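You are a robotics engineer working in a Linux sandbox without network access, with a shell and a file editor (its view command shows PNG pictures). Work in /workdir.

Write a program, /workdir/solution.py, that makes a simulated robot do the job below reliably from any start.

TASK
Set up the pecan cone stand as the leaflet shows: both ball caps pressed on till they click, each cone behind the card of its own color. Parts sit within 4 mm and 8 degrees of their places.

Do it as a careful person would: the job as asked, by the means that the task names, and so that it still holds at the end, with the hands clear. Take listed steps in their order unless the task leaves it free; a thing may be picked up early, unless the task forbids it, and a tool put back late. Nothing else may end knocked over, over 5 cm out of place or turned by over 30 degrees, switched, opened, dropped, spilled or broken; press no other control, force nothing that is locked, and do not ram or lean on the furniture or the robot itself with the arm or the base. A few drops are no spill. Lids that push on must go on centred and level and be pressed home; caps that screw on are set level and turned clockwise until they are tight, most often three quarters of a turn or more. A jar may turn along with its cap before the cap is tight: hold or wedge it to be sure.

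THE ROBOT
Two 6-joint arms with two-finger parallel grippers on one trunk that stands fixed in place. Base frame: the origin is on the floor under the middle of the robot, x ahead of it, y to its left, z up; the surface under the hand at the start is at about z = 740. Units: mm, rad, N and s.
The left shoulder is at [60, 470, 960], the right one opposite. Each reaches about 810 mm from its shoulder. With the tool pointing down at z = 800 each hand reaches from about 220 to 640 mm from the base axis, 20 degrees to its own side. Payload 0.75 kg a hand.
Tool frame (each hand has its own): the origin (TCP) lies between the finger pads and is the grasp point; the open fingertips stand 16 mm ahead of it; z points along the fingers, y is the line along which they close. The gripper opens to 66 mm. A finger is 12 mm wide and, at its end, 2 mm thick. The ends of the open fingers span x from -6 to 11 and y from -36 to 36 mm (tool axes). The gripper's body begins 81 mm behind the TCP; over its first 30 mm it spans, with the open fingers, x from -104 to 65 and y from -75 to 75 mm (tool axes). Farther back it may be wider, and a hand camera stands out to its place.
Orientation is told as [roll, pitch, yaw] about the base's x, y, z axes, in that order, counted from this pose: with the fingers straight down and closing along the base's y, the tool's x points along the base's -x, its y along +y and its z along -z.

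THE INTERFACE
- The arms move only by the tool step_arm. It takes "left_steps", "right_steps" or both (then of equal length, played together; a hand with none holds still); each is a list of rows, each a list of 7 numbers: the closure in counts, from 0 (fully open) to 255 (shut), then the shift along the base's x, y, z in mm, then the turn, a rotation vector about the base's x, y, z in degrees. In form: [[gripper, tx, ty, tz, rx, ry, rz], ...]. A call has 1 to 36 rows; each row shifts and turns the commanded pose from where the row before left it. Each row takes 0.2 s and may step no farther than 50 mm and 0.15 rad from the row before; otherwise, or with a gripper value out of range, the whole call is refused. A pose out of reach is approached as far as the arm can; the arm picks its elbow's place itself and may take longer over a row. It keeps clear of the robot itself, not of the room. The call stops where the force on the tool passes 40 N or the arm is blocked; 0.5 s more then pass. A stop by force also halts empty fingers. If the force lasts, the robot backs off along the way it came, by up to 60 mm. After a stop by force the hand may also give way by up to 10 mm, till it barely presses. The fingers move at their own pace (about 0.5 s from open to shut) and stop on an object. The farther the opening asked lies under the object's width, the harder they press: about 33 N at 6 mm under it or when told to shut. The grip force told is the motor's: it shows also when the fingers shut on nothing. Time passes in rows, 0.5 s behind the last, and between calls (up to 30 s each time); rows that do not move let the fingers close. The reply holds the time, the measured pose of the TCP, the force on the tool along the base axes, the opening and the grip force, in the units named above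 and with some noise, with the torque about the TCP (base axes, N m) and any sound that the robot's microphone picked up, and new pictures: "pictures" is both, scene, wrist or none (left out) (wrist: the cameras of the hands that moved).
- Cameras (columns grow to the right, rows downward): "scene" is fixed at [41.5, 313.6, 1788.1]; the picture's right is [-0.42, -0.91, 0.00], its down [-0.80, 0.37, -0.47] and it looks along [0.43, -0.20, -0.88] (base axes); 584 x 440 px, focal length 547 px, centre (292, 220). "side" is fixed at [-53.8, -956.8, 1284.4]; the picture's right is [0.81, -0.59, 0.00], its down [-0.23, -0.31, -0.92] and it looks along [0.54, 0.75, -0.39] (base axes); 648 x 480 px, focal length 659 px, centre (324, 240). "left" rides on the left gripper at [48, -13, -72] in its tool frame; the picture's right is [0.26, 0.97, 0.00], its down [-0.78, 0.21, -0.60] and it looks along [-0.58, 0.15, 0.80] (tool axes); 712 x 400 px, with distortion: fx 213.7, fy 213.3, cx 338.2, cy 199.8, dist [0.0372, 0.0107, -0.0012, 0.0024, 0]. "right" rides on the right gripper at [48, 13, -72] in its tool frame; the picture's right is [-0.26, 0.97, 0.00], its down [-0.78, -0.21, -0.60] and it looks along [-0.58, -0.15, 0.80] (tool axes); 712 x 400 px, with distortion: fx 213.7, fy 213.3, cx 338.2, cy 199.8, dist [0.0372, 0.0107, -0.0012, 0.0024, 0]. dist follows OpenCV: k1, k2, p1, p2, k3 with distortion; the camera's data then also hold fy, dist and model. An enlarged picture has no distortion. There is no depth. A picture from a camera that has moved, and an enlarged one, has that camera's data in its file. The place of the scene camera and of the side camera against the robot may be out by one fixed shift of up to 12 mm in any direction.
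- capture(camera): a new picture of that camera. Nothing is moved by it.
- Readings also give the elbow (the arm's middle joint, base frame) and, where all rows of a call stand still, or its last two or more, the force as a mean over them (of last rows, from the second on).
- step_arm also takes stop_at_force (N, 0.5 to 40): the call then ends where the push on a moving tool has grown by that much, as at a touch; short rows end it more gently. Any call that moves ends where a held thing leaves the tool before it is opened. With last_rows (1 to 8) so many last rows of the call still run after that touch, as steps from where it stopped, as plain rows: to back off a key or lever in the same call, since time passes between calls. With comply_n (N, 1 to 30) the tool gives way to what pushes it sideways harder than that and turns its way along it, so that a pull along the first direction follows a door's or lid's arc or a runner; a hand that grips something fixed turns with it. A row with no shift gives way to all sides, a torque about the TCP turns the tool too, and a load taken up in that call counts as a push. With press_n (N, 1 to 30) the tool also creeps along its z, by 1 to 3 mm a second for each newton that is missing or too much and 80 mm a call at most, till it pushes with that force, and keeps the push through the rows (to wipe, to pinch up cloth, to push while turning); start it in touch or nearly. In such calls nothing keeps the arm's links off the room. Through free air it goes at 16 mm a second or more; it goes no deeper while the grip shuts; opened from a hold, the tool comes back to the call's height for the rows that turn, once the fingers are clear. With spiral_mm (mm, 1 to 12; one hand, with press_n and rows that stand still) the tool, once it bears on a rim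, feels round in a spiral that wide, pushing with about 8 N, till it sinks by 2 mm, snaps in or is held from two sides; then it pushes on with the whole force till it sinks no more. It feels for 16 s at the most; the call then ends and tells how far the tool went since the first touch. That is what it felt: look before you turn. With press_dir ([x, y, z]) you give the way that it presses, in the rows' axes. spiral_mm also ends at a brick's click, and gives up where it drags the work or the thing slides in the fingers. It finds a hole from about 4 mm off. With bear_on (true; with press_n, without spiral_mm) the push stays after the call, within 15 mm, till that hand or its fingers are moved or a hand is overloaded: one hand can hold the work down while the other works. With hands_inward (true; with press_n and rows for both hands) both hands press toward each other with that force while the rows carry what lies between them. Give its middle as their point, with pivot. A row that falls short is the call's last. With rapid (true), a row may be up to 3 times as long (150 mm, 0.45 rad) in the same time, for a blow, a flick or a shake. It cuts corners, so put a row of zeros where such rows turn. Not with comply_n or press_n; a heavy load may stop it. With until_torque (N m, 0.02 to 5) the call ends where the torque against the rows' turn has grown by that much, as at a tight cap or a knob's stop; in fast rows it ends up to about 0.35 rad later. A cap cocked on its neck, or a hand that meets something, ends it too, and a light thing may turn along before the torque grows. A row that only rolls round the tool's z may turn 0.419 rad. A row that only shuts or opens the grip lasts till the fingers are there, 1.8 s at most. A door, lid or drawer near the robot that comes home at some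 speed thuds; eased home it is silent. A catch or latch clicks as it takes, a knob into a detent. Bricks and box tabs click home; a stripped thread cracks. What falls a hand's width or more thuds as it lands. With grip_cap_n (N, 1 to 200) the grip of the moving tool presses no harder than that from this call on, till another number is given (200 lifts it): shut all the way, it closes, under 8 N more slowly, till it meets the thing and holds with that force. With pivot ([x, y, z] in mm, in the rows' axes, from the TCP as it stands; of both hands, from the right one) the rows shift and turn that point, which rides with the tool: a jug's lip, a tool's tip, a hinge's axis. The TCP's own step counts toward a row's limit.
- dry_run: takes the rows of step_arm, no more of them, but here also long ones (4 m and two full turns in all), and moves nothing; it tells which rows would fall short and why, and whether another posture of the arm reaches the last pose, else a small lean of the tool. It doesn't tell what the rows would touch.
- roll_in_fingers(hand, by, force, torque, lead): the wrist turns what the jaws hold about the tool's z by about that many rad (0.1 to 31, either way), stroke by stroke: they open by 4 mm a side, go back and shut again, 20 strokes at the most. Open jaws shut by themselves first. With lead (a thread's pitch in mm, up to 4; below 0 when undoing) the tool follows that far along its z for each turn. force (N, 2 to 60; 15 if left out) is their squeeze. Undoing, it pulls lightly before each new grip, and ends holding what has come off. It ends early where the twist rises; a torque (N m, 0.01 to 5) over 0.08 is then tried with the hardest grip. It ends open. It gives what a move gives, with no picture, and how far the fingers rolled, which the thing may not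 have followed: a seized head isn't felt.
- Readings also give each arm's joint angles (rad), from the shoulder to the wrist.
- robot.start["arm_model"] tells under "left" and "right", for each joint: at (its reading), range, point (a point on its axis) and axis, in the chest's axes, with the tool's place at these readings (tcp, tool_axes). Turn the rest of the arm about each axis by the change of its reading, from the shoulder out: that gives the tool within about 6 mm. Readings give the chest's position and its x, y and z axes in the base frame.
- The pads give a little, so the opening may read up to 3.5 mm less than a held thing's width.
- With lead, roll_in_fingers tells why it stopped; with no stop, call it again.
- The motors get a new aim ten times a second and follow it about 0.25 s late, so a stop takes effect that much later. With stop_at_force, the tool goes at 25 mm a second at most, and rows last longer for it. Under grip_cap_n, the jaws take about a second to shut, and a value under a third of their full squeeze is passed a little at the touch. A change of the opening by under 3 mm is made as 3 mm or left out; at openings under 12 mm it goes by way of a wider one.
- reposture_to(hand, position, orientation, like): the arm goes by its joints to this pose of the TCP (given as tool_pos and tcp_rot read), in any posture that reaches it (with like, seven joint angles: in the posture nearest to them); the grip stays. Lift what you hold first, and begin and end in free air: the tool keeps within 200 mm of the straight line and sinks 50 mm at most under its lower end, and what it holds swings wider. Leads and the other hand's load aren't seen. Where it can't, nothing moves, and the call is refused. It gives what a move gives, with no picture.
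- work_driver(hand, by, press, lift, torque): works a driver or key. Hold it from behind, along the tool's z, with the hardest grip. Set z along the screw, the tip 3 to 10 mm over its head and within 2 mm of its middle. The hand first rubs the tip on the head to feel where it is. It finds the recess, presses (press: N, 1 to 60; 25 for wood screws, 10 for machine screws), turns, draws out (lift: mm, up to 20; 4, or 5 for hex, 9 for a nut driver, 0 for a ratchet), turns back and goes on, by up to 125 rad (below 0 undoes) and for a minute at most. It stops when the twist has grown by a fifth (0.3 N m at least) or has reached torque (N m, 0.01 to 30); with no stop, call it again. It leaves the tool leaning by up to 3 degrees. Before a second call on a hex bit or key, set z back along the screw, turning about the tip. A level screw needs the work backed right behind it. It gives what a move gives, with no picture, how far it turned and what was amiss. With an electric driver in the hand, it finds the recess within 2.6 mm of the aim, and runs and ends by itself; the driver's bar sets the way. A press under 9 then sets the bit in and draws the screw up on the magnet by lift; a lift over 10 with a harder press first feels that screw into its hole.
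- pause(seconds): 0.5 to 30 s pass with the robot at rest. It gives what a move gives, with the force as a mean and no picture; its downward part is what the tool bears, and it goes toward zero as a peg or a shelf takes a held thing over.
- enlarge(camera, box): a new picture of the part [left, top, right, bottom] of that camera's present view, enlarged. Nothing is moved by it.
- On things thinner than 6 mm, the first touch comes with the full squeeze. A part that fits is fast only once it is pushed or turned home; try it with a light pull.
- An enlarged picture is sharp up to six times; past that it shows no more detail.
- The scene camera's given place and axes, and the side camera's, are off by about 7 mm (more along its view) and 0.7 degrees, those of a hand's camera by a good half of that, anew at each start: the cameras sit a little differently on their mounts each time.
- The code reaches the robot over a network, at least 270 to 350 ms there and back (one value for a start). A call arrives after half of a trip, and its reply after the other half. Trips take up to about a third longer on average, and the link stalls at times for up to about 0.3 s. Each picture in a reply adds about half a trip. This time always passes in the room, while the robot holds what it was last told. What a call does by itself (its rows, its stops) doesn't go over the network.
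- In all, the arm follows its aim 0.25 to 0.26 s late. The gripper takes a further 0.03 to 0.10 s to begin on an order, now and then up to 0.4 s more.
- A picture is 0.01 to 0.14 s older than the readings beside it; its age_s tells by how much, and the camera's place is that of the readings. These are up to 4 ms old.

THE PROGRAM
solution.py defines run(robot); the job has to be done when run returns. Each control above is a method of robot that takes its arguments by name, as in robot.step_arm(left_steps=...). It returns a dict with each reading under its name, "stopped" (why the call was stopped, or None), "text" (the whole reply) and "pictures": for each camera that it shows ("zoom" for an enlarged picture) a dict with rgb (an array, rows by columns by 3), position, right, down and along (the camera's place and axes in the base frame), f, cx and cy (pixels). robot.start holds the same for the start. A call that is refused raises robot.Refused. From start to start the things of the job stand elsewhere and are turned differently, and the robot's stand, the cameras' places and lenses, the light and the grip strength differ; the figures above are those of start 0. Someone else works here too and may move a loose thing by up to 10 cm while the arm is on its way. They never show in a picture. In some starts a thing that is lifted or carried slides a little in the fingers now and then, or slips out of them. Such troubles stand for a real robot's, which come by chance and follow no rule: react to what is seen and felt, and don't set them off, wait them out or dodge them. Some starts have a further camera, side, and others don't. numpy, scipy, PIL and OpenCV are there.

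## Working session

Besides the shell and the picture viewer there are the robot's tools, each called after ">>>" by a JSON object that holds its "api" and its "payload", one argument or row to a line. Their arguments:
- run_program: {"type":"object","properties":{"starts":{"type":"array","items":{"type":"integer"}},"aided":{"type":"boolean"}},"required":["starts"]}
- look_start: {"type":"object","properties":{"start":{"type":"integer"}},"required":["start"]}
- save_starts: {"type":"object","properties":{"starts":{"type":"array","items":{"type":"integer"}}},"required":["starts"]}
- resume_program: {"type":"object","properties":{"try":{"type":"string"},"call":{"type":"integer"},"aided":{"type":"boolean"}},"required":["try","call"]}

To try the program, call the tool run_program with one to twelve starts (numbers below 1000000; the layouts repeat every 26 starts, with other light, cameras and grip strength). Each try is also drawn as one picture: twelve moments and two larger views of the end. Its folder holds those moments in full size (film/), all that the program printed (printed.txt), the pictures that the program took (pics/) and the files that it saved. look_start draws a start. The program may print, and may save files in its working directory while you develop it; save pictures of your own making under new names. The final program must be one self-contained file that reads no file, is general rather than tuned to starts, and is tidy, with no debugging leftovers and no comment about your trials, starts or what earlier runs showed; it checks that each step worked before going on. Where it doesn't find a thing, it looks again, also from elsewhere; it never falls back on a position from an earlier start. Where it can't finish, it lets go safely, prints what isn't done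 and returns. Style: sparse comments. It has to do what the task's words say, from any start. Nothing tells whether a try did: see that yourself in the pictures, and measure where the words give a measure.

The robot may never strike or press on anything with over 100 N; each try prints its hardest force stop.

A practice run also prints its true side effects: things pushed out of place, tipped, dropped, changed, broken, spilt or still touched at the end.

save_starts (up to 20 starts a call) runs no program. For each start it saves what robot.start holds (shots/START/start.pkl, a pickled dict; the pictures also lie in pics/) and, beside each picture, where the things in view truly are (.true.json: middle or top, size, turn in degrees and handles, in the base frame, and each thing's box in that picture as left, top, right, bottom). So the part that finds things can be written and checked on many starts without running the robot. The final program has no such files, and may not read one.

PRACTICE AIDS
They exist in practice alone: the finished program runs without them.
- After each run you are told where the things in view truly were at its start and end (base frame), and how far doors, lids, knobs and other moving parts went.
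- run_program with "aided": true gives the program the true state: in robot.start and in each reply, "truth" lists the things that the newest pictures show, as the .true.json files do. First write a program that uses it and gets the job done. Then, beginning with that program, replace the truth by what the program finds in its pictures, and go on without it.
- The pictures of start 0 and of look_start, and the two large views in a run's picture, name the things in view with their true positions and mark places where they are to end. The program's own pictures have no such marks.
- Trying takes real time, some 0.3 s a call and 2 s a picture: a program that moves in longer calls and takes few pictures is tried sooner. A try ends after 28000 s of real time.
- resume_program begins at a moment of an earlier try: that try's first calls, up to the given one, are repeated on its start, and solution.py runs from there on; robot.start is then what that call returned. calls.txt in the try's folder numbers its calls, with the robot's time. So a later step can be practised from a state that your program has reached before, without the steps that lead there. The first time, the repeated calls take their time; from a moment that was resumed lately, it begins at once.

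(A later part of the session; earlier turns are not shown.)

```bash
cd /workdir; cat src/d_vision.py
```

```text
# ---------------------------------------------------------------- vision

BINS = 16


def tone(rgb):
    """Brightness and two hues, on scales that don't depend on the light."""
    L = np.log(rgb + 25)
    return np.stack([L.mean(-1), 1.6 * (L[..., 0] - L[..., 1]), 1.6 * (L[..., 2] - L[..., 1])], -1)


def edge_distances(img):
    """For each direction of brightening, then for either sense, the distance to such an edge in half pixels."""
    F = cv2.GaussianBlur(tone(img), (0, 0), 0.8)
    F = F - 0.7 * cv2.GaussianBlur(F, (0, 0), 4)
    gx, gy = (cv2.Sobel(F, cv2.CV_32F, *d, scale=1 / 8) for d in ((1, 0), (0, 1)))
    a = 0.5 * np.arctan2(2 * (gx * gy).sum(-1), (gx * gx - gy * gy).sum(-1))
    g = gx * np.cos(a)[..., None] + gy * np.sin(a)[..., None]
    a = a + np.pi * (g[..., 0] < 0)
    size = norm(g, axis=-1)
    low = max(0.008, 2.2 * np.median(size))
    dx, dy = (np.clip(size * f(a) * 10000, -3e4, 3e4).astype(np.int16) for f in (np.cos, np.sin))
    found = cv2.Canny(dx, dy, low * 10000, low * 16000, L2gradient=True) > 0
    rows, cols = np.nonzero(found)
    a = a[found]
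    maps = np.empty((BINS + BINS // 2,) + found.shape, np.uint8)
    for k in range(BINS):
        mask = np.ones(found.shape, np.uint8)
        hit = abs(wrap(a - k * 2 * np.pi / BINS)) < rad(21)
        mask[rows[hit], cols[hit]] = 0
        maps[k] = np.minimum(2 * cv2.distanceTransform(mask, cv2.DIST_L2, 3) + 0.5, 255)
    maps[BINS:] = np.minimum(maps[:BINS // 2], maps[BINS // 2:BINS])
    return maps


class Lens:
    """A camera without distortion at the pose T; screens are what stands in its way."""

    def __init__(self, T, f, c, w, h, screens=()):
        self.T, self.f, self.c, self.w, self.h, self.screens = T, f, np.array(c, float), w, h, list(screens)

    @property
    def eye(self):
        return self.T[:3, 3]

    def project(self, P):
        Q = (P - self.eye) @ self.T[:3, :3]
        depth = np.maximum(Q[..., 2:], 1e-3)
        return self.c + self.f * Q[..., :2] / depth, depth[..., 0]

    def inside(self, uv, margin=3):
        return (uv > margin).all(-1) & (uv < np.array([self.w, self.h]) - 1 - margin).all(-1)

    def slopes(self, P):
        """How the pixels of points move as the points do."""
        Q = (P - self.eye) @ self.T[:3, :3]
        R = self.T[:3, :3].T
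        return (R[None, :2] - (Q[:, :2] / Q[:, 2:])[:, :, None] * R[2]) * (self.f / Q[:, 2])[:, None, None]


class View(Lens):
    """An enlarged picture of a camera."""

    def __init__(self, picture, camera=None):
        self.rgb, self.camera = np.asarray(picture["rgb"]), camera
        super().__init__(camera_pose(picture), float(picture["f"]), (picture["cx"] - 0.5, picture["cy"] - 0.5),
                         *self.rgb.shape[1::-1])
        self.smooth = cv2.GaussianBlur(self.rgb.astype(np.float32), (0, 0), 0.7)
        self.grain = float(np.median(norm(np.diff(tone(self.smooth[::5]), axis=1), axis=-1)))
        self.paints, self.doubt = {}, (2.0, 0.3)

    @cached_property
    def distances(self):
        return edge_distances(self.smooth)

    def painted(self, paint):
        if not self.paints:
            r, g, b = np.moveaxis(np.log(self.smooth + 12), -1, 0)
            light = np.percentile(g[::4, ::4], 75)
            self.paints = {"red": (r - g > 0.62) & (g - b < 0.33 * (r - g)), "green": (g - r > 0.1) & (g - b > 0.2),
                           "blue": (b - r > 0.15) & (b > g), "dark": g < light - 0.5,
                           "white": (r - b < 0.42) & (abs(r - g) < 0.25) & (g > light - 0.6)}
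        return self.paints[paint]

    def pixels(self, P):
        """Rows and columns of points, and which of them lie in the picture."""
        uv = self.project(P)[0] + 0.5
        u, v = np.clip(uv[..., 0], 0, self.w - 1), np.clip(uv[..., 1], 0, self.h - 1)
        return v.astype(np.int32), u.astype(np.int32), (u == uv[..., 0]) & (v == uv[..., 1])

    def closeness(self, P, bins, width):
        v, u, shown = self.pixels(P)
        near = (1 / (1 + (np.arange(256) / (2 * width)) ** 2)).astype(np.float32)
        return np.where(shown, near[self.distances[bins, v, u]], 0.25)

    def covered(self, things=()):
        mask = np.zeros((self.h, self.w), np.uint8)
        for thing in self.screens + list(things):
            for corners in thing.shape.corners:
                uv, depth = self.project(apply(thing.T, corners))
                if depth.min() > 3:
                    cv2.fillConvexPoly(mask, cv2.convexHull(uv.astype(np.int32)), 1)
        return mask > 0


def camera_pose(picture):
    return squared_up(pose(np.column_stack([picture[k] for k in ("right", "down", "along")]), picture["position"]))


def in_sight(eye, P, things):
    clear = np.ones(len(P), bool)
    for thing in things:
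        back = inv(thing.T)
        clear &= ~hides(thing.shape, apply(back, eye), apply(back, P), thing.blur)
    return clear


class Trace:
    """The edge points of some things that a view should show; with others None, wherever they fall."""

    def __init__(self, view, things, others=(), pitch=5.0, most=400):
        rows = [np.zeros((0, 11))]
        screens = list(things) if others is None else list({id(t): t for t in (*things, *others, *view.screens)}.values())
        for i, thing in enumerate(things):
            eye = apply(inv(thing.T), view.eye)
            E = thing.shape.seen_from(eye)
            P = apply(thing.T, E[:, :3])
            uv, depth = view.project(P)
            ahead = view.project(P + E[:, 3:6] @ thing.T[:3, :3].T * E[:, 9:10])[0]
            ok = (view.inside(uv) | (others is None)) & (depth > 15)
            walked = np.cumsum(np.minimum(norm(ahead - uv, axis=1), pitch) * ok) // pitch
            ok &= np.diff(walked, prepend=0) > 0
            E, P = E[ok], P[ok]
            if len(E):
                ok = ~hides(thing.shape, eye, E[:, :3], -0.4) & (P[:, 2] > TABLE - 3)
                ok &= in_sight(view.eye, P, [t for t in screens if t is not thing])
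                rows.append(np.c_[E[ok, :9], E[ok, 10], np.full(ok.sum(), i)])
        rows = np.vstack(rows)
        if len(rows) > most:
            rows = rows[np.linspace(0, len(rows) - 1, most).astype(int)]
        self.view, self.things, self.rows = view, list(things), rows
        self.signed, self.owner = rows[:, 9] > 0, rows[:, 10].astype(int)
        self.update()

    def __len__(self):
        return len(self.rows)

    def update(self):
        T = np.array([t.T for t in self.things])[self.owner]
        turn = lambda v: np.einsum("nij,nj->ni", T[:, :3, :3], v)
        self.P = turn(self.rows[:, :3]) + T[:, :3, 3]
        self.uv, self.depth = self.view.project(self.P)
        self.J = self.view.slopes(self.P)
        self.along = unit(np.einsum("nij,nj->ni", self.J, turn(self.rows[:, 3:6])))
        self.across = self.along[:, ::-1] * [1, -1]
        into = np.einsum("nij,nj->ni", self.J, turn(self.rows[:, 6:9]))
        self.across *= np.where((into * self.across).sum(1) < 0, -1, 1)[:, None]

    def bins(self):
        k = np.round(np.arctan2(self.across[:, 1], self.across[:, 0]) * BINS / (2 * np.pi)).astype(int)
        return np.where(self.signed, k % BINS, BINS + k % (BINS // 2))

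    def motion(self, pivot):
        """Shifts across the edges, in pixels, for a twist of the things about pivot."""
        n = np.einsum("ni,nij->nj", self.across, self.J)
        return np.c_[n, np.cross(self.P - pivot, n)]

    def measure(self, reach):
        """Offsets to the edges in the picture, across each edge, and how clear these are."""
        half = int(2 * reach) + 3
        s = np.arange(-half, half + 1) * 0.5
        grid = (self.uv[:, None, None] + self.along[:, None, None] * np.array([-1.5, 0, 1.5])[None, :, None, None]
                + self.across[:, None, None] * s[None, None, :, None]).reshape(-1, len(s), 2).astype(np.float32)
        strip = cv2.remap(self.view.smooth, grid, None, cv2.INTER_LINEAR, borderMode=cv2.BORDER_REPLICATE)
        strip = strip.reshape(len(self), 3, len(s), 3).mean(1)
        g = (strip[:, 2:] - strip[:, :-2]) / (strip.mean(1, keepdims=True) + 25)
        g = np.stack([g.mean(-1), 1.6 * (g[..., 0] - g[..., 1]), 1.6 * (g[..., 2] - g[..., 1])], -1)
        size = norm(g, axis=-1)
        size *= ~self.signed[:, None] | (g[..., 0] > 0)
        mid, left, right = size[:, 1:-1], size[:, :-2], size[:, 2:]
        peak = (mid > left) & (mid >= right) & (mid > max(0.012, 1.3 * self.view.grain))
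        s = s[2:-2]
        k = np.argmax(peak * np.sqrt(np.minimum(mid, 0.1)) * np.exp(-0.5 * (s / (0.6 * reach)) ** 2), 1)
        i = np.arange(len(self))
        mid, left, right = mid[i, k], left[i, k], right[i, k]
        offset = s[k] + 0.25 * (right - left) / np.maximum(2 * mid - left - right, 1e-9) * peak[i, k]
        return offset, peak[i, k] * np.minimum(mid / 0.04, 1)

    def hits(self):
        """How well each point lies on an edge, from 0 to 1."""
        if not len(self):
            return np.zeros(0)
        self.update()
        offset, clear = self.measure(2.5)
        return clear * np.exp(-(offset / 1.5) ** 4)


def support(traces, thing=None):
    """The share of the points that lie on an edge, a little less where they are few."""
    hits = [t.hits()[[thing in (None, t.things[i]) for i in t.owner]] for t in traces if len(t)]
    hits = np.concatenate(hits + [np.zeros(0)])
    return float(hits.sum() / (len(hits) + 4))


def spread(shift, turn, R=None):
    """The square root of a twist's covariance: mm and degrees along the axes R."""
    L = np.diag(np.r_[np.ones(3) * shift, np.ones(3) * rad(turn)])
    return L if R is None else np.kron(np.eye(2), R) @ L


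def sliding(shift, turn):
    return spread((shift, shift, 0), (0, 0, turn))[:, [0, 1, 5]]


class Freedom:
    """Views or things that may move together by the twist L @ z about pivot, with z of unit spread."""

    def __init__(self, members, L, pivot, moved=np.zeros(6)):
        self.members, self.L, self.pivot = list(members), L, np.array(pivot, float)
        self.z = np.linalg.lstsq(L, moved)[0]

    def set(self, z):
        M = twist(self.L @ z, self.pivot) @ inv(twist(self.L @ self.z, self.pivot))
        self.z = np.array(z)
        for member in self.members:
            member.T = M @ member.T

    def moves(self, trace):
        return np.array([t in self.members for t in trace.things], float)[trace.owner] - (trace.view in self.members)

    def motion(self, trace):
        moves = self.moves(trace)
        if not moves.any():
            return np.zeros((len(trace), len(self.z)))
        return moves[:, None] * trace.motion(self.pivot + (self.L @ self.z)[:3]) @ self.L


def refine(traces, freedoms, reaches=(4, 3, 2, 2)):
    """Moves the freedoms till the edges fit; gives the covariance that is left."""
    traces = [t for t in traces if len(t)]
    cuts = np.cumsum([len(f.z) for f in freedoms])
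    H = np.eye(cuts[-1])
    for reach in reaches if traces else ():
        J, r, w = [], [], []
        for trace in traces:
            trace.update()
            offset, clear = trace.measure(reach)
            J.append(np.hstack([f.motion(trace) for f in freedoms]))
            r.append(offset)
            w.append(clear)
        J, r, w = np.vstack(J), np.concatenate(r), np.concatenate(w)
        z = np.concatenate([f.z for f in freedoms])
        step = np.zeros(len(z))
        for scale in (reach * 0.6, reach * 0.4, reach * 0.3):
            weight = w / (1 + ((r - J @ step) / scale) ** 2) ** 2
            H = (J.T * weight) @ J + np.eye(len(z))
            step = np.linalg.solve(H, J.T @ (weight * r) - z)
        for f, part in zip(freedoms, np.split(z + step, cuts[:-1])):
            f.set(part)
    for trace in traces:
        trace.update()
    return np.linalg.inv(H)


def search(traces, freedom, tries=900):
    """Finds the best fit within the freedom's spread, by a swarm of guesses that narrows down."""
    traces = [t for t in traces if len(t) and freedom.moves(t).any()]
    if not traces:
        return
    total = sum(np.count_nonzero(freedom.moves(t)) for t in traces)
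    now = twist(freedom.L @ freedom.z, freedom.pivot)
    sets, J = [], []
    for t in traces:
        t.update()
        pick = np.flatnonzero(freedom.moves(t))
        pick = pick[np.linspace(0, len(pick) - 1, max(1, min(len(pick), 160 * len(pick) // total))).astype(int)]
        sets.append((t.view, t.P[pick], t.bins()[pick]))
        J.append(freedom.motion(t)[pick])
    J = np.vstack(J)
    gain, axes = np.linalg.eigh(J.T @ J / len(J))
    gain = np.sqrt(np.maximum(gain, 1e-12))

    def score(zs, width):
        xi = zs @ freedom.L.T
        R, shift = Rotation.from_rotvec(xi[:, 3:]).as_matrix(), xi[:, None, :3]
        fit = 0
        for view, P, bins in sets:
            if view in freedom.members:
                Q = apply(now, (P - freedom.pivot - shift) @ R + freedom.pivot)
            else:
                Q = (apply(inv(now), P) - freedom.pivot) @ R.transpose(0, 2, 1) + shift + freedom.pivot
            fit = fit + view.closeness(Q, bins, width).sum(1)
        return fit / len(J) - 0.004 * (zs * zs).sum(1)

    rng = np.random.default_rng(1)
    zs = np.vstack([freedom.z, freedom.z + rng.normal(size=(2 * tries, len(gain)))])
    width = max(gain.max() / 3.5, 2.0)
    while True:
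        best = zs[np.argsort(-score(zs, width))[:tries // 30]]
        if width < 1.6:
            break
        jitter = rng.normal(size=(30 * len(best), len(gain))) * np.minimum(0.6 * width / gain, 0.5) @ axes.T
        zs = np.vstack([best, np.repeat(best, 30, 0) + jitter])
        width *= 0.7
    freedom.set(best[0])


def put(group, T):
    """Moves things together, so that the first comes to T."""
    M = T @ inv(group[0].T)
    for thing in group:
        thing.T = squared_up(M @ thing.T)


def paint_share(traces, thing):
    """How much of what lies just within the thing's edges has its colour."""
    shares = [np.zeros(0)]
    for t in traces:
        if len(t) and thing in t.things:
            inset = np.maximum(0.2 * thing.shape.box_half.min() * t.view.f / t.depth, 2.5)[:, None]
            own = (t.owner == t.things.index(thing)) & ((t.rows[:, 2] < CONE_RIM - 0.1) | (thing.kind != "cone"))
            u, v = (t.uv + inset * t.across + 0.5)[own].astype(int).T
            shares.append(t.view.painted(thing.paint)[np.clip(v, 0, t.view.h - 1), np.clip(u, 0, t.view.w - 1)])
    shares = np.concatenate(shares)
    return float((shares.sum() + 1) / (len(shares) + 2))


def quality(traces, thing):
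    """How sure it is, from 0 to 1, that the thing and those traced with it lie where they are put."""
    if thing.paint in (None, "white"):
        return support(traces)
    return support(traces) * min(1, paint_share(traces, thing) / 0.55)


def likely_places(view, group, rest, period, centre, size, others):
    """Poses on the table at which the edges of a group of things might lie, the likeliest first."""
    root = group[0]
    step = 3 if root.shape.radius < 80 else 6
    grid = np.mgrid[-size[0]:size[0] + 1:step, -size[1]:size[1] + 1:step].transpose(1, 2, 0) + centre[:2]
    covered = view.covered(others)
    height = TABLE + apply(rest, root.shape.middle)[2]
    v, u, shown = view.pixels(np.dstack([grid, np.full(grid.shape[:2], height)]))
    if root.paint:
        shown &= cv2.blur((view.painted(root.paint) & ~covered).astype(np.float32), (5, 5))[v, u] > 0.3
    if not shown.any():
        return []
    centre = grid[shown].mean(0)
    rows, cols = (np.flatnonzero(shown.any(axis)) for axis in (1, 0))
    grid, shown = (a[rows[0]:rows[-1] + 1, cols[0]:cols[-1] + 1] for a in (grid, shown))
    width = 0.7 * step * view.f / norm(np.r_[centre, TABLE] - view.eye)
    near = (255 / (1 + (np.arange(256) / (2 * width)) ** 2)).astype(np.uint8)[view.distances]
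    near[:, covered] = 64
    K = np.array([[view.f, 0, view.c[0]], [0, view.f, view.c[1]], [0, 0, 1]]) @ view.T[:3, :3].T
    onto_grid = step * K[:, [1, 0, 2]]
    yaws = rad(np.arange(0, period, 5))
    fits = np.zeros((len(yaws),) + shown.shape, np.float32)
    for fit, yaw in zip(fits, yaws):
        put(group, at(*centre, TABLE, yaw) @ rest)
        trace = Trace(view, group, None, pitch=3, most=70)
        for P, k in zip(trace.P + np.r_[grid[0, 0] - centre, 0] - view.eye, trace.bins()):
            onto_grid[:, 2] = K @ P
            fit += cv2.warpPerspective(near[k], onto_grid, shown.shape[::-1],
                                       flags=cv2.WARP_INVERSE_MAP | cv2.INTER_NEAREST, borderValue=64)
        fit *= shown / (255 * max(len(trace), 1))
    places = []
    while len(places) < 7 and fits.max() > 0.36:
        i, *cell = np.unravel_index(fits.argmax(), fits.shape)
        places.append(at(*grid[tuple(cell)], TABLE, yaws[i]) @ rest)
        fits[(abs(wrap(yaws - yaws[i])) < 0.4)[:, None, None] & (norm(grid - grid[tuple(cell)], axis=2) < 18)] = 0
    return places


def rate(views, group, T, others):
    """Fits a group of things to the views, sliding it from the pose T; gives how sure that is, and the pose."""
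    put(group, T)
    root, before = group[0], [view.T for view in views]
    freedoms = [Freedom(group, sliding(5, 4), root.middle)]
    for view in views:
        ray = turn_onto(Z, unit(root.middle - view.eye))
        freedoms.append(Freedom([view], spread((0.7, 0.7, view.doubt[0]), view.doubt[1], ray), root.middle))
    for reaches in ((6, 4, 3), (3, 2)):
        traces = [Trace(view, group, others, most=150) for view in views]
        refine(traces, freedoms, reaches)
    sure = quality(traces, root) * min(1, 0.45 + share_shown(views, group, others))
    for view, T in zip(views, before):
        view.T = T
    return sure, root.T


def share_shown(views, group, others):
    """How much of a group of things the best of the views shows."""
    count = lambda view, screens: len(Trace(view, group, screens, most=9999))
    return max(count(view, others) / max(count(view, None), 20) for view in views)


def overlaps(a, b):
    cores = (apply(inv(other.T) @ one.T, 0.6 * one.shape.wires + 0.4 * one.shape.middle) for one, other in ((a, b), (b, a)))
    return any(depth_in(other.shape, core).max() > 1 for other, core in zip((b, a), cores))


def detect(views, group, centre, size, others):
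    """The best fit of a group of things that rests somewhere in an area of the table: how sure it is, and the pose."""
    root, before = group[0], group[0].T
    places = ((view, T) for view in views for rest in root.rests
              for T in likely_places(view, group, *rest, np.array(centre, float), size, others))
    best = 0.0, before
    for view, T in places:
        sure, T = rate([view], group, T, others)
        if sure > max(0.55, best[0] - 0.05) and not any(overlaps(root, other) for other in others):
            best = max(best, rate(views, group, T, others), key=lambda fit: fit[0])
        if best[0] > 0.88:
            break
    put(group, before)
    return best
```

```bash
cd /workdir; cat src/e_arm.py src/f_sight.py
```

```text
# ---------------------------------------------------------------- arms

UPPER, FORE, HAND, BEND = 305.94, 300.0, 199.7, 0.1974
LOW, HIGH = np.array([[-2.0, -1.5, 0.42, -2.7, 0.2, -2.98], [2.0, 1.17, 2.9, 2.7, 2.14, 2.98]])
SWEEP = np.array([550, 550, 450, 220, 220, 150])
SIDES = {"left": -1.0, "right": 1.0}
TIP, OPEN = np.array([3.5, 0.0, 16.0]), 66.0

# how far each joint trails its aim (rad): by the weights' levers, by torque (N m), by friction, which grows with the load
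SAG = np.array([[0, 0, 0, 0], [-45, -35, -6.4, -0.4], [0, -32.5, -25.5, -12.8],
                [0, 0, -43.4, 5.9], [0, 0, -17.4, -2.5], [0, 0, 0, 6.8]]) / 1000
SOFTNESS = 1 / np.array([60.0, 265, 227, 56, 150, 56])
FRICTION, FRICTION_GROWTH = np.array([2.1, 2, 3.3, 1.4, 2.5, 2.3]) / 1000, np.array([0, 0.62, 0.51, 0, 0, 0])
# how far a joint goes before its friction is taken to have turned, and before it trails steadily
REVERSAL, RUN_UP = np.array([[3, 0.7, 1.5, 4, 3, 4], [9, 8, 24, 8, 12, 8]]) / 1000

# spread of what calibration finds: joint offsets, flex of shoulder and elbow, the camera's mount, height
ERRORS = np.r_[rad([1.5, 1, 1, 3, 2, 3]), 0.01, 0.01, 4, 4, 6, rad([0.4, 0.4, 0.4]), 2]


def shoulder(side):
    return np.array([60.0, -470.0 * side, 960.0])


def chain(side, q):
    """The tool's pose, the joints' axes, a point on each, and the frames of upper arm and forearm."""
    waist = rz(side * q[0])
    upper, fore = waist @ ry(q[1] + BEND), waist @ ry(q[1] + q[2])
    rolled = fore @ rz(side * q[3])
    R = rolled @ ry(q[4]) @ rz(side * q[5])
    top = shoulder(side)
    elbow = top + upper[:, 2] * UPPER
    wrist = elbow + fore[:, 2] * FORE
    axes = np.array([side * Z, waist[:, 1], waist[:, 1], side * fore[:, 2], rolled[:, 1], side * R[:, 2]])
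    points = np.array([top, top, elbow, wrist, wrist, wrist])
    return pose(R, wrist + R[:, 2] * HAND), axes, points, (pose(upper, top), pose(rolled, elbow))


def forward(side, q):
    return chain(side, q)[0]


def jacobian(side, q, pivot):
    _, axes, points, _ = chain(side, q)
    return np.vstack([np.cross(axes, pivot - points).T, axes.T])


def inverse(side, T):
    """Joint angles for one or many poses, with the elbow up and the wrist bent forward; straight if out of reach."""
    x, y, z = np.moveaxis(T[..., :3, 3] - HAND * T[..., :3, 2] - shoulder(side), -1, 0)
    d = np.clip(np.sqrt(x * x + y * y + z * z), 100, UPPER + FORE - 0.01)
    heading, pitch = np.arctan2(y, x), np.arctan2(np.hypot(x, y), z)
    q1 = pitch - np.arccos((UPPER ** 2 + d * d - FORE ** 2) / (2 * UPPER * d)) - BEND
    pitch = pitch + np.arccos((FORE ** 2 + d * d - UPPER ** 2) / (2 * FORE * d))
    c, s, cp, sp = (f(a)[..., None] for a in (heading, pitch) for f in (np.cos, np.sin))
    ahead, across, up = c * T[..., 0, :3] + s * T[..., 1, :3], c * T[..., 1, :3] - s * T[..., 0, :3], T[..., 2, :3]
    under, along = cp * ahead - sp * up, sp * ahead + cp * up
    return np.stack([side * heading, q1, pitch - q1, side * np.arctan2(across[..., 2], under[..., 2]),
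                     np.arccos(np.clip(along[..., 2], -1, 1)), side * np.arctan2(along[..., 1], -along[..., 0])], -1)


def levers(side, q):
    """For each joint, the levers (m) of weights at elbow, wrist, along the tool and beside it."""
    T, axes, points, _ = chain(side, q)
    arms = np.array([points[2] - points[1], points[3] - points[2], 200 * T[:3, 2], 200 * T[:3, 0]])
    carried = np.arange(6)[:, None] <= [1, 2, 5, 5]
    return axes @ np.cross(Z, arms).T * carried / 1000


def body(margin, blur, *solids, pitch=6.0):
    """A thing without edges to look for, given by convex solids and the room to be kept round it."""
    shape = Shape()
    for corners in solids:
        shape.solid(corners)
    thing = Thing("body", shape=shape.bound(pitch))
    thing.margin, thing.blur = margin, blur
    return thing


def slices(*levels):
    return [(x, y, z) for xs, ys, zs in levels for x in xs for y in ys for z in zs]


def arm_bodies(side):
    """Two fingers, hand, forearm and upper arm."""
    fingers = []
    for s in (1, -1):
        tip, pad = ((-1.5, 8.5), (0, 2 * s), [16]), ((-7, 11.5), (1.5 * s, 8 * s), [0])
        neck, root = ((-21, 19), (5 * s, 22 * s), [-38]), ((-22, 26), (6 * s, 29 * s), (-52, -81))
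        fingers.append(body(1.0, 1.5, slices(tip, pad, neck), slices(neck, root), pitch=3.0))
    hand = body(4.0, 3.0, slices(((-24, 24), (-75, 75), (-108, -81))), slices(((-33, 33), (-38, 38), (-215, -95))),
                slices(((36, 64), (13 * side - 13, 13 * side + 13), (-96, -66))),
                slices(((-100, -56), (-23, 23), [-92]), ((-106, -30), (-23, 23), [-112]), ((-70, -30), (-23, 23), [-138])))
    fore = body(12.0, 8.0, slices(((-25, 25), (-25, 25), (0, 190))), slices(((-28, 28), (-38, 38), (190, 325))), pitch=15.0)
    upper = body(15.0, 10.0, slices(((-85, 30), (-40, 40), (0, 335))), pitch=25.0)
    return fingers + [hand, fore, upper]


class Trouble(Exception):
    """A step didn't go as planned; the thing at hand is then looked for and taken up anew."""


class Arm:
    """One arm. Its true pose T is its reading, put right by the calibration and by the last look."""

    def __init__(self, robot, name):
        self.robot, self.name, self.side = robot, name, SIDES[name]
        self.errors, self.bias = np.zeros(len(ERRORS)), np.zeros(6)
        self.bodies, self.ghosts = arm_bodies(self.side), arm_bodies(self.side)
        self.closure, self.snapped = 0, False
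        # the thing in the fingers, its pose in the tool's frame, and the opening below which it has left them
        self.held, self.grip, self.least_width = None, None, 0.0
        # for each joint: what it trails beyond the model when it goes back and forth, and the way it last went
        self.trail, self.way = np.zeros((2, 6)), np.zeros(6)
        self.note(robot.start)
        self.mount = inv(forward(self.side, self.q)) @ camera_pose(robot.start["pictures"][name])
        self.aim, self.aim_known = forward(self.side, self.q), False

    def note(self, reply):
        roll, pitch, yaw = reply[self.name + "_tcp_rot"]
        self.width = reply[self.name + "_gripper_width"]
        self.stand_at(pose(rz(yaw) @ ry(pitch) @ rx(roll) @ DOWN, reply[self.name + "_tool_pos"]))

    def stand_at(self, reading):
        self.q = inverse(self.side, reading)
        self.update()

    def update(self):
        self.T = self.place(self.bodies, self.q, self.width)
        if self.held:
            self.held.T = self.T @ self.grip

    def flexed(self, q, errors):
        q = q + errors[:6]
        q[1:3] += errors[6:8] * (levers(self.side, q)[1:3, :2].sum(1) - [0.4, 0.25]) / 0.25
        return q

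    def place(self, bodies, q, width):
        """Puts the bodies where the arm is at these readings; gives the tool's pose."""
        T, _, _, (upper, fore) = chain(self.side, self.flexed(q, self.errors))
        T = twist(self.bias + np.r_[0, 0, self.errors[14], 0, 0, 0], T[:3, 3]) @ T
        for thing, frame in zip(bodies, (T @ at(y=width / 2), T @ at(y=-width / 2), T, fore, upper)):
            thing.T = frame
        return T

    def camera_on(self, T, errors):
        return T @ twist(errors[8:14], self.mount[:3, 3]) @ self.mount

    def camera_at(self, q, errors):
        return self.camera_on(at(z=errors[14]) @ forward(self.side, self.flexed(q, errors)), errors)

    def solve(self, T):
        """The readings at which the tool is truly at T, or None."""
        q = inverse(self.side, twist(-self.bias - np.r_[0, 0, self.errors[14], 0, 0, 0], T[:3, 3]) @ T)
        if q[2] < BEND + 0.05:
            return None
        q -= self.errors[:6]
        q -= self.flexed(q, self.errors) - q - self.errors[:6]
        return q if (q > LOW).all() and (q < HIGH).all() else None

    def aim_for(self, q, force=np.zeros(3)):
        torque = jacobian(self.side, q, forward(self.side, q)[:3, 3])[:3].T @ force / 1000
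        sag = (levers(self.side, q) * SAG).sum(1) + SOFTNESS * torque
        back, forth = self.trail
        return q + sag + self.way * (FRICTION + FRICTION_GROWTH * abs(sag)) + back + (forth - back) * (1 + self.way) / 2

    def play(self, aims):
        """Sends joint aims as rows of the tool's pose."""
        self.snapped = False
        for first in range(0, len(aims), 36):
            rows = []
            for q in aims[first:first + 36]:
                T = forward(self.side, q)
                step = np.r_[T[:3, 3] - self.aim[:3, 3], deg(rotvec(T[:3, :3] @ self.aim[:3, :3].T))]
                step /= max(1, norm(step[:3]) / 49, norm(step[3:]) / 8.5)
                rows.append([self.closure, *step.tolist()])
                self.aim = pose(rot(rad(step[3:])) @ self.aim[:3, :3], self.aim[:3, 3] + step[:3])
            self.send(rows)

    def send(self, rows, **options):
        reply = self.robot.step_arm(**{self.name + "_steps": rows}, **options)
        self.note(reply)
        self.snapped |= bool(re.search("heard:.*(snap|click)", reply["text"]))
        if reply["stopped"]:
            self.aim, self.aim_known = forward(self.side, self.q), False
            if "left the tool" in reply["stopped"]:
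                self.least_width = np.inf
        if self.has_dropped:
            raise Trouble(f"the {self.held} slipped out of the {self.name} hand")
        if reply["stopped"]:
            raise Trouble(f"the {self.name} arm was stopped")

    @property
    def has_dropped(self):
        return self.held is not None and self.width < self.least_width

    def reset_aim(self):
        """Tells the robot outright where to aim; in free air only."""
        self.way[:] = 0
        self.aim = forward(self.side, self.aim_for(self.q))
        angles = Rotation.from_matrix(self.aim[:3, :3] @ DOWN).as_euler("xyz")
        self.note(self.robot.reposture_to(hand=self.name, position=self.aim[:3, 3].tolist(), orientation=angles.tolist()))
        self.aim_known = True

    def follow(self, path, learn=0.0):
        """Runs through joint readings, and learns that share of what the joints still lack at the end."""
        aims, before = [], self.q
        for q in path:
            self.way = np.clip(self.way + (q - before) / REVERSAL, -1, 1)
            aims.append(self.aim_for(q))
            before = q
        self.play(aims + aims[-1:])
        shares = learn * (0.65 + 0.35 * np.outer([-1, 1], self.way))
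        self.trail = np.clip(self.trail + shares * (path[-1] - self.q), -0.012, 0.012)

    def sweep(self, route, speed=38.0):
        """Goes through joint readings, by straight lines in the joints' space."""
        path = []
        for a, b in zip(route, route[1:]):
            rows = max(norm((b - a) * SWEEP), 315 * norm(b - a)) / speed
            if rows > 0.05:
                path += [a + (b - a) * t for t in eased(rows)]
        self.follow(path or route[-1:], 0.25)

    def straight(self, A, B, speed):
        """Joint readings along the line from A to B at speed mm a row, or None beyond the reach."""
        xi = untwist(B @ inv(A), A[:3, 3])
        path = [self.solve(between(A, B, t)) for t in eased(max(norm(xi[:3]), 300 * norm(xi[3:])) / speed)]
        if any(q is None for q in path) or abs(np.diff([path[0]] + path, axis=0)).max() > 1:
            return None
        return path

    def move(self, *poses, speed=15.0):
        paths = [self.straight(A, B, speed) for A, B in zip((self.T,) + poses, poses)]
        if None in paths:
            raise Trouble(f"out of the {self.name} arm's reach")
        self.follow(sum(paths, []))

    def descend(self, T, learn):
        """Comes down to T in free air. Each joint takes a run-up, so that its friction is the same each time."""
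        up, top, q = (self.solve(goal) for goal in (raised(self.T, 5), raised(T, 11), T))
        if up is None or top is None or q is None:
            raise Trouble(f"out of the {self.name} arm's reach")
        way = np.where(q - top > -0.2 * RUN_UP, 1, -1)
        top = q - way * np.maximum(abs(q - top), RUN_UP)
        there = [up + (top - up) * t for t in eased(norm((top - up) * SWEEP) / 14 + 0.01)]
        self.follow([up] + there + [top + (q - top) * t for t in (0, 0, 0.3, 0.6, 0.85, 1)], learn)

    def push(self, *forces):
        """Bears down where the tool stands, with one force (N) after the other."""
        self.way = np.sign(np.linalg.solve(jacobian(self.side, self.q, self.T[:3, 3]), -np.eye(6)[2])) * [0, 1, 1, 0, 0, 0]
        self.play([self.aim_for(self.q, -force * Z) for force in forces])

    def hold(self, thing, grip):
        """Takes it that the thing sits in the fingers at grip, but may have slid along the pads."""
        self.held, self.grip, tool = thing, grip, inv(grip)
        thing.sit(self, grip, spread((1.0, 0.4, 1.0), (0.7, 1.5, 0.5), tool[:3, :3]), apply(tool, TIP))
        self.update()

    def miss(self, T, points):
        """How far points that ride with the tool are from where they would be with the tool at T."""
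        return apply(T, points) - apply(self.T, points)

    def set_fingers(self, width, force=200):
        self.closure = int(np.clip(round((OPEN - width) / 0.2588), 0, 255))
        self.send([[self.closure, 0, 0, 0, 0, 0, 0]] * (3 if force > 100 else 7), grip_cap_n=force)


def eased(rows):
    """Shares of a way of so many full rows, with a gentle start and end."""
    n = int(np.ceil(rows)) + (2 if rows > 1 else 0)
    steps = np.minimum(np.minimum(np.arange(n) + 1, n - np.arange(n) - 0.3) / 2.2, 1) if n > 1 else np.ones(1)
    return np.cumsum(steps) / steps.sum()


# ---------------------------------------------------------------- what is where

KIT = (("base", None, 1), ("shelf", None, 2), ("sign", "dark", 1), ("cone", "red", 2), ("cone", "green", 2),
       ("cone", "blue", 2), ("cap", "red", 2), ("leaflet", "white", 1))
WORK_MIDDLE, WORK_HALF = np.array([520.0, 0.0, TABLE]), np.array([330.0, 520.0])


def round_about(centre, half, height=0.0):
    """The corners of a box that stands on centre."""
    half = half * np.ones(2)
    return np.array(slices(((-half[0], half[0]), (-half[1], half[1]), (0, height)))) + centre


class Calibration:
    """The errors of an arm, as a freedom of the views of its camera."""

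    def __init__(self, arm):
        self.arm, self.z, self.readings = arm, arm.errors / ERRORS, {}

    def set(self, z):
        for view, q in self.readings.items():
            view.T = squared_up(self.arm.camera_at(q, z * ERRORS) @ inv(self.arm.camera_at(q, self.z * ERRORS)) @ view.T)
        self.z, self.arm.errors = z, z * ERRORS
        self.arm.update()

    def slopes(self, q):
        T = self.arm.camera_at(q, self.z * ERRORS)
        moved = (self.arm.camera_at(q, (self.z + d) * ERRORS) for d in np.eye(len(ERRORS)) * 1e-3)
        return np.array([untwist(M @ inv(T), T[:3, 3]) for M in moved]).T * 1e3

    def motion(self, trace):
        if trace.view not in self.readings:
            return np.zeros((len(trace), len(ERRORS)))
        return -trace.motion(trace.view.eye) @ self.slopes(self.readings[trace.view])


class Scene:
    """The things on the table and the cameras that keep track of them."""

    def __init__(self, robot):
        self.robot, self.things, self.edge = robot, [], None
        # each thing that has yet to be found, with those that sit on it
        self.lost = [stocked_rack()] + [[Thing(kind, paint)] for kind, paint, count in KIT for _ in range(count)]
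        self.arms = {name: Arm(robot, name) for name in SIDES}
        self.lenses = {name: View(picture) for name, picture in robot.start["pictures"].items()}
        self.fixed = {name: lens.T for name, lens in self.lenses.items() if name not in SIDES}

    def all(self, kind, paint=None):
        return [t for t in self.things if t.kind == kind and paint in (None, t.paint)]

    def family(self, thing):
        return [thing] + [member for t in self.things if t.on is thing for member in self.family(t)]

    def screens(self):
        return [part for arm in self.arms.values() for part in arm.bodies]

    def lens(self, camera):
        arm, like = self.arms.get(camera), self.lenses[camera]
        T = arm.camera_on(arm.T, arm.errors) if arm else self.fixed[camera]
        return Lens(T, like.f, like.c, like.w, like.h, self.screens())

    def snap(self, camera, P):
        """A picture of the camera, enlarged to hold the points P."""
        lens = self.lens(camera)
        size = np.array([lens.w, lens.h])
        uv = np.clip(lens.project(np.asarray(P))[0], 0, size)
        half = size / 2 * np.clip((np.ptp(uv, axis=0) / size).max(), 1 / 6, 1)
        middle = np.clip((uv.min(0) + uv.max(0)) / 2, half, size - half)
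        box = np.r_[middle - half, middle + half].round().astype(int).tolist()
        view = View(self.robot.enlarge(camera=camera, box=box)["pictures"]["zoom"], camera)
        if camera in self.arms:
            self.arms[camera].stand_at(view.T @ inv(self.arms[camera].mount))
        view.T, view.screens = self.lens(camera).T, [copy(part) for part in self.screens()]
        return view

    def lose(self, thing):
        group = self.family(thing)
        self.things, thing.on = [t for t in self.things if t not in group], None
        self.lost.append(group)

    def gather(self, views, centre=WORK_MIDDLE, half=WORK_HALF):
        """Adds those of the lost things that show in the views."""
        for group in list(self.lost):
            sure, T = detect(views, group, centre, half, self.things)
            if sure > 0.68:
                put(group, T)
                self.lost.remove(group)
                self.things += group

    def review(self, views, sought=None):
        """Looks anew for the things that the views should show and hardly do; gives those that have moved or gone."""
        changed = []
        for thing in sorted(self.things, key=lambda t: t.on is not None):
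            if thing not in self.things or thing.kind == "leaflet" or isinstance(thing.on, Arm):
                continue
            group, before, middle = self.family(thing), thing.T, thing.middle
            others = [t for t in self.things if t not in group]
            sure = quality([Trace(view, group, others, most=150) for view in views], thing)
            if sure > (0.93 if thing is sought else 0.6) or share_shown(views, group, others) < 0.3:
                continue
            near, T = rate(views, group, before, others)
            shifted = thing.on is None and norm(thing.middle - middle) > 4 and near > max(sure + 0.1, 0.68)
            far, S = detect(views, group, middle, (140, 140), others)
            if far > max(near + 0.04, 0.68):
                put(group, S)
                thing.on = None
            elif not shifted:
                put(group, before)
                if max(sure, near) > 0.3 or thing.on is not None:
                    continue
                self.lose(thing)
            changed.append(thing)
        return changed

    def find_edge(self, views):
        """Where the table ends on the robot's side."""
        xs = np.arange(360.0, 150, -3)
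        P = np.array([[(x, y, TABLE) for y in range(-400, 500, 20)] for x in xs])
        drops = []
        for view in views:
            v, u, shown = view.pixels(P)
            light = np.where(shown & ~view.covered(self.things)[v, u], tone(view.smooth[v, u])[..., 0], np.nan)
            drops.append(light[:-4] - light[4:])
        drops = np.hstack(drops)
        steep = ((drops > 0.15).sum(1) > 0.6 * np.isfinite(drops).sum(1) + 3)
        nearest = min(apply(t.T, t.shape.wires)[:, 0].min() for t in self.things)
        self.edge = min(xs[4:][steep].max() + 3, nearest) if steep.any() else nearest

    def freedom(self, thing, scale):
        if thing.on is None:
            return Freedom(self.family(thing), sliding(0.6, 0.35) * scale, thing.middle)
        home = thing.on.T @ thing.seat
        pivot = apply(home, thing.pivot)
        L = np.kron(np.eye(2), home[:3, :3]) @ thing.play * scale
        return Freedom(self.family(thing), L, pivot, untwist(thing.T @ inv(home), pivot))

    def look(self, cameras, P, focus):
        """Fits all that shows round the points P to new pictures.

        focus tells for some things how many times their usual play they may be off; gives how sure each of them is."""
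        return self.fit([self.snap(camera, P) for camera in cameras], focus)

    def fit(self, views, focus):
        movable = views + self.things + [part for view in views for part in view.screens]
        before = [m.T for m in movable]
        groups = [[t for t in self.family(thing) if t is thing or t not in focus] for thing in focus]
        groups.append([t for t in self.things if not any(t in group for group in groups)])
        best = None
        for wide in (False, True):
            for m, T in zip(movable, before):
                m.T = T
            arms = {}
            for name, arm in self.arms.items():
                riding = [m for v in views if v.camera == name for m in (v, *v.screens)] + [arm.held] * bool(arm.held)
                if riding:
                    arms[arm] = Freedom(riding, spread(1.2, 0.3) * (1 + wide), arm.T[:3, 3] - arm.bias[:3], arm.bias)
            cameras = [Freedom([v], spread(0.6, 0.05), next(iter(focus)).middle) for v in views if v.camera in self.fixed]
            own = {thing: self.freedom(thing, focus.get(thing, 1)) for thing in self.things}
            traced = lambda: [[Trace(v, group, self.things, most=300) for v in views] for group in groups if group]
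            traces = traced()
            if wide:
                for freedom in arms.values():
                    marks = [t for t in traces[-1] if t.view in freedom.members and len(t) > 80]
                    search(marks, freedom)
                for thing, some in zip(focus, traces):
                    search(some, own[thing])
                traces = traced()
            freedoms = [*arms.values(), *cameras, *own.values()]
            refine(sum(traces, []), freedoms, (5, 4, 3))
            traces = traced()
            refine(sum(traces, []), freedoms, (2, 2))
            sure = [quality(some, thing) for thing, some in zip(focus, traces)]
            merit = np.mean(sure) + 0.5 * support(traces[-1]) - 0.03 * wide
            if best is None or merit > best[0]:
                best = merit, sure, [m.T for m in movable], {arm: f.L @ f.z for arm, f in arms.items()}
            if min(sure) > 0.8:
                break
        _, sure, poses, biases = best
        for m, T in zip(movable, poses):
            m.T = squared_up(T)
        for arm, bias in biases.items():
            arm.bias = bias
            if arm.held:
                arm.grip = squared_up(inv(arm.place(arm.bodies, arm.q, arm.width)) @ arm.held.T)
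            arm.update()
        return sure
```

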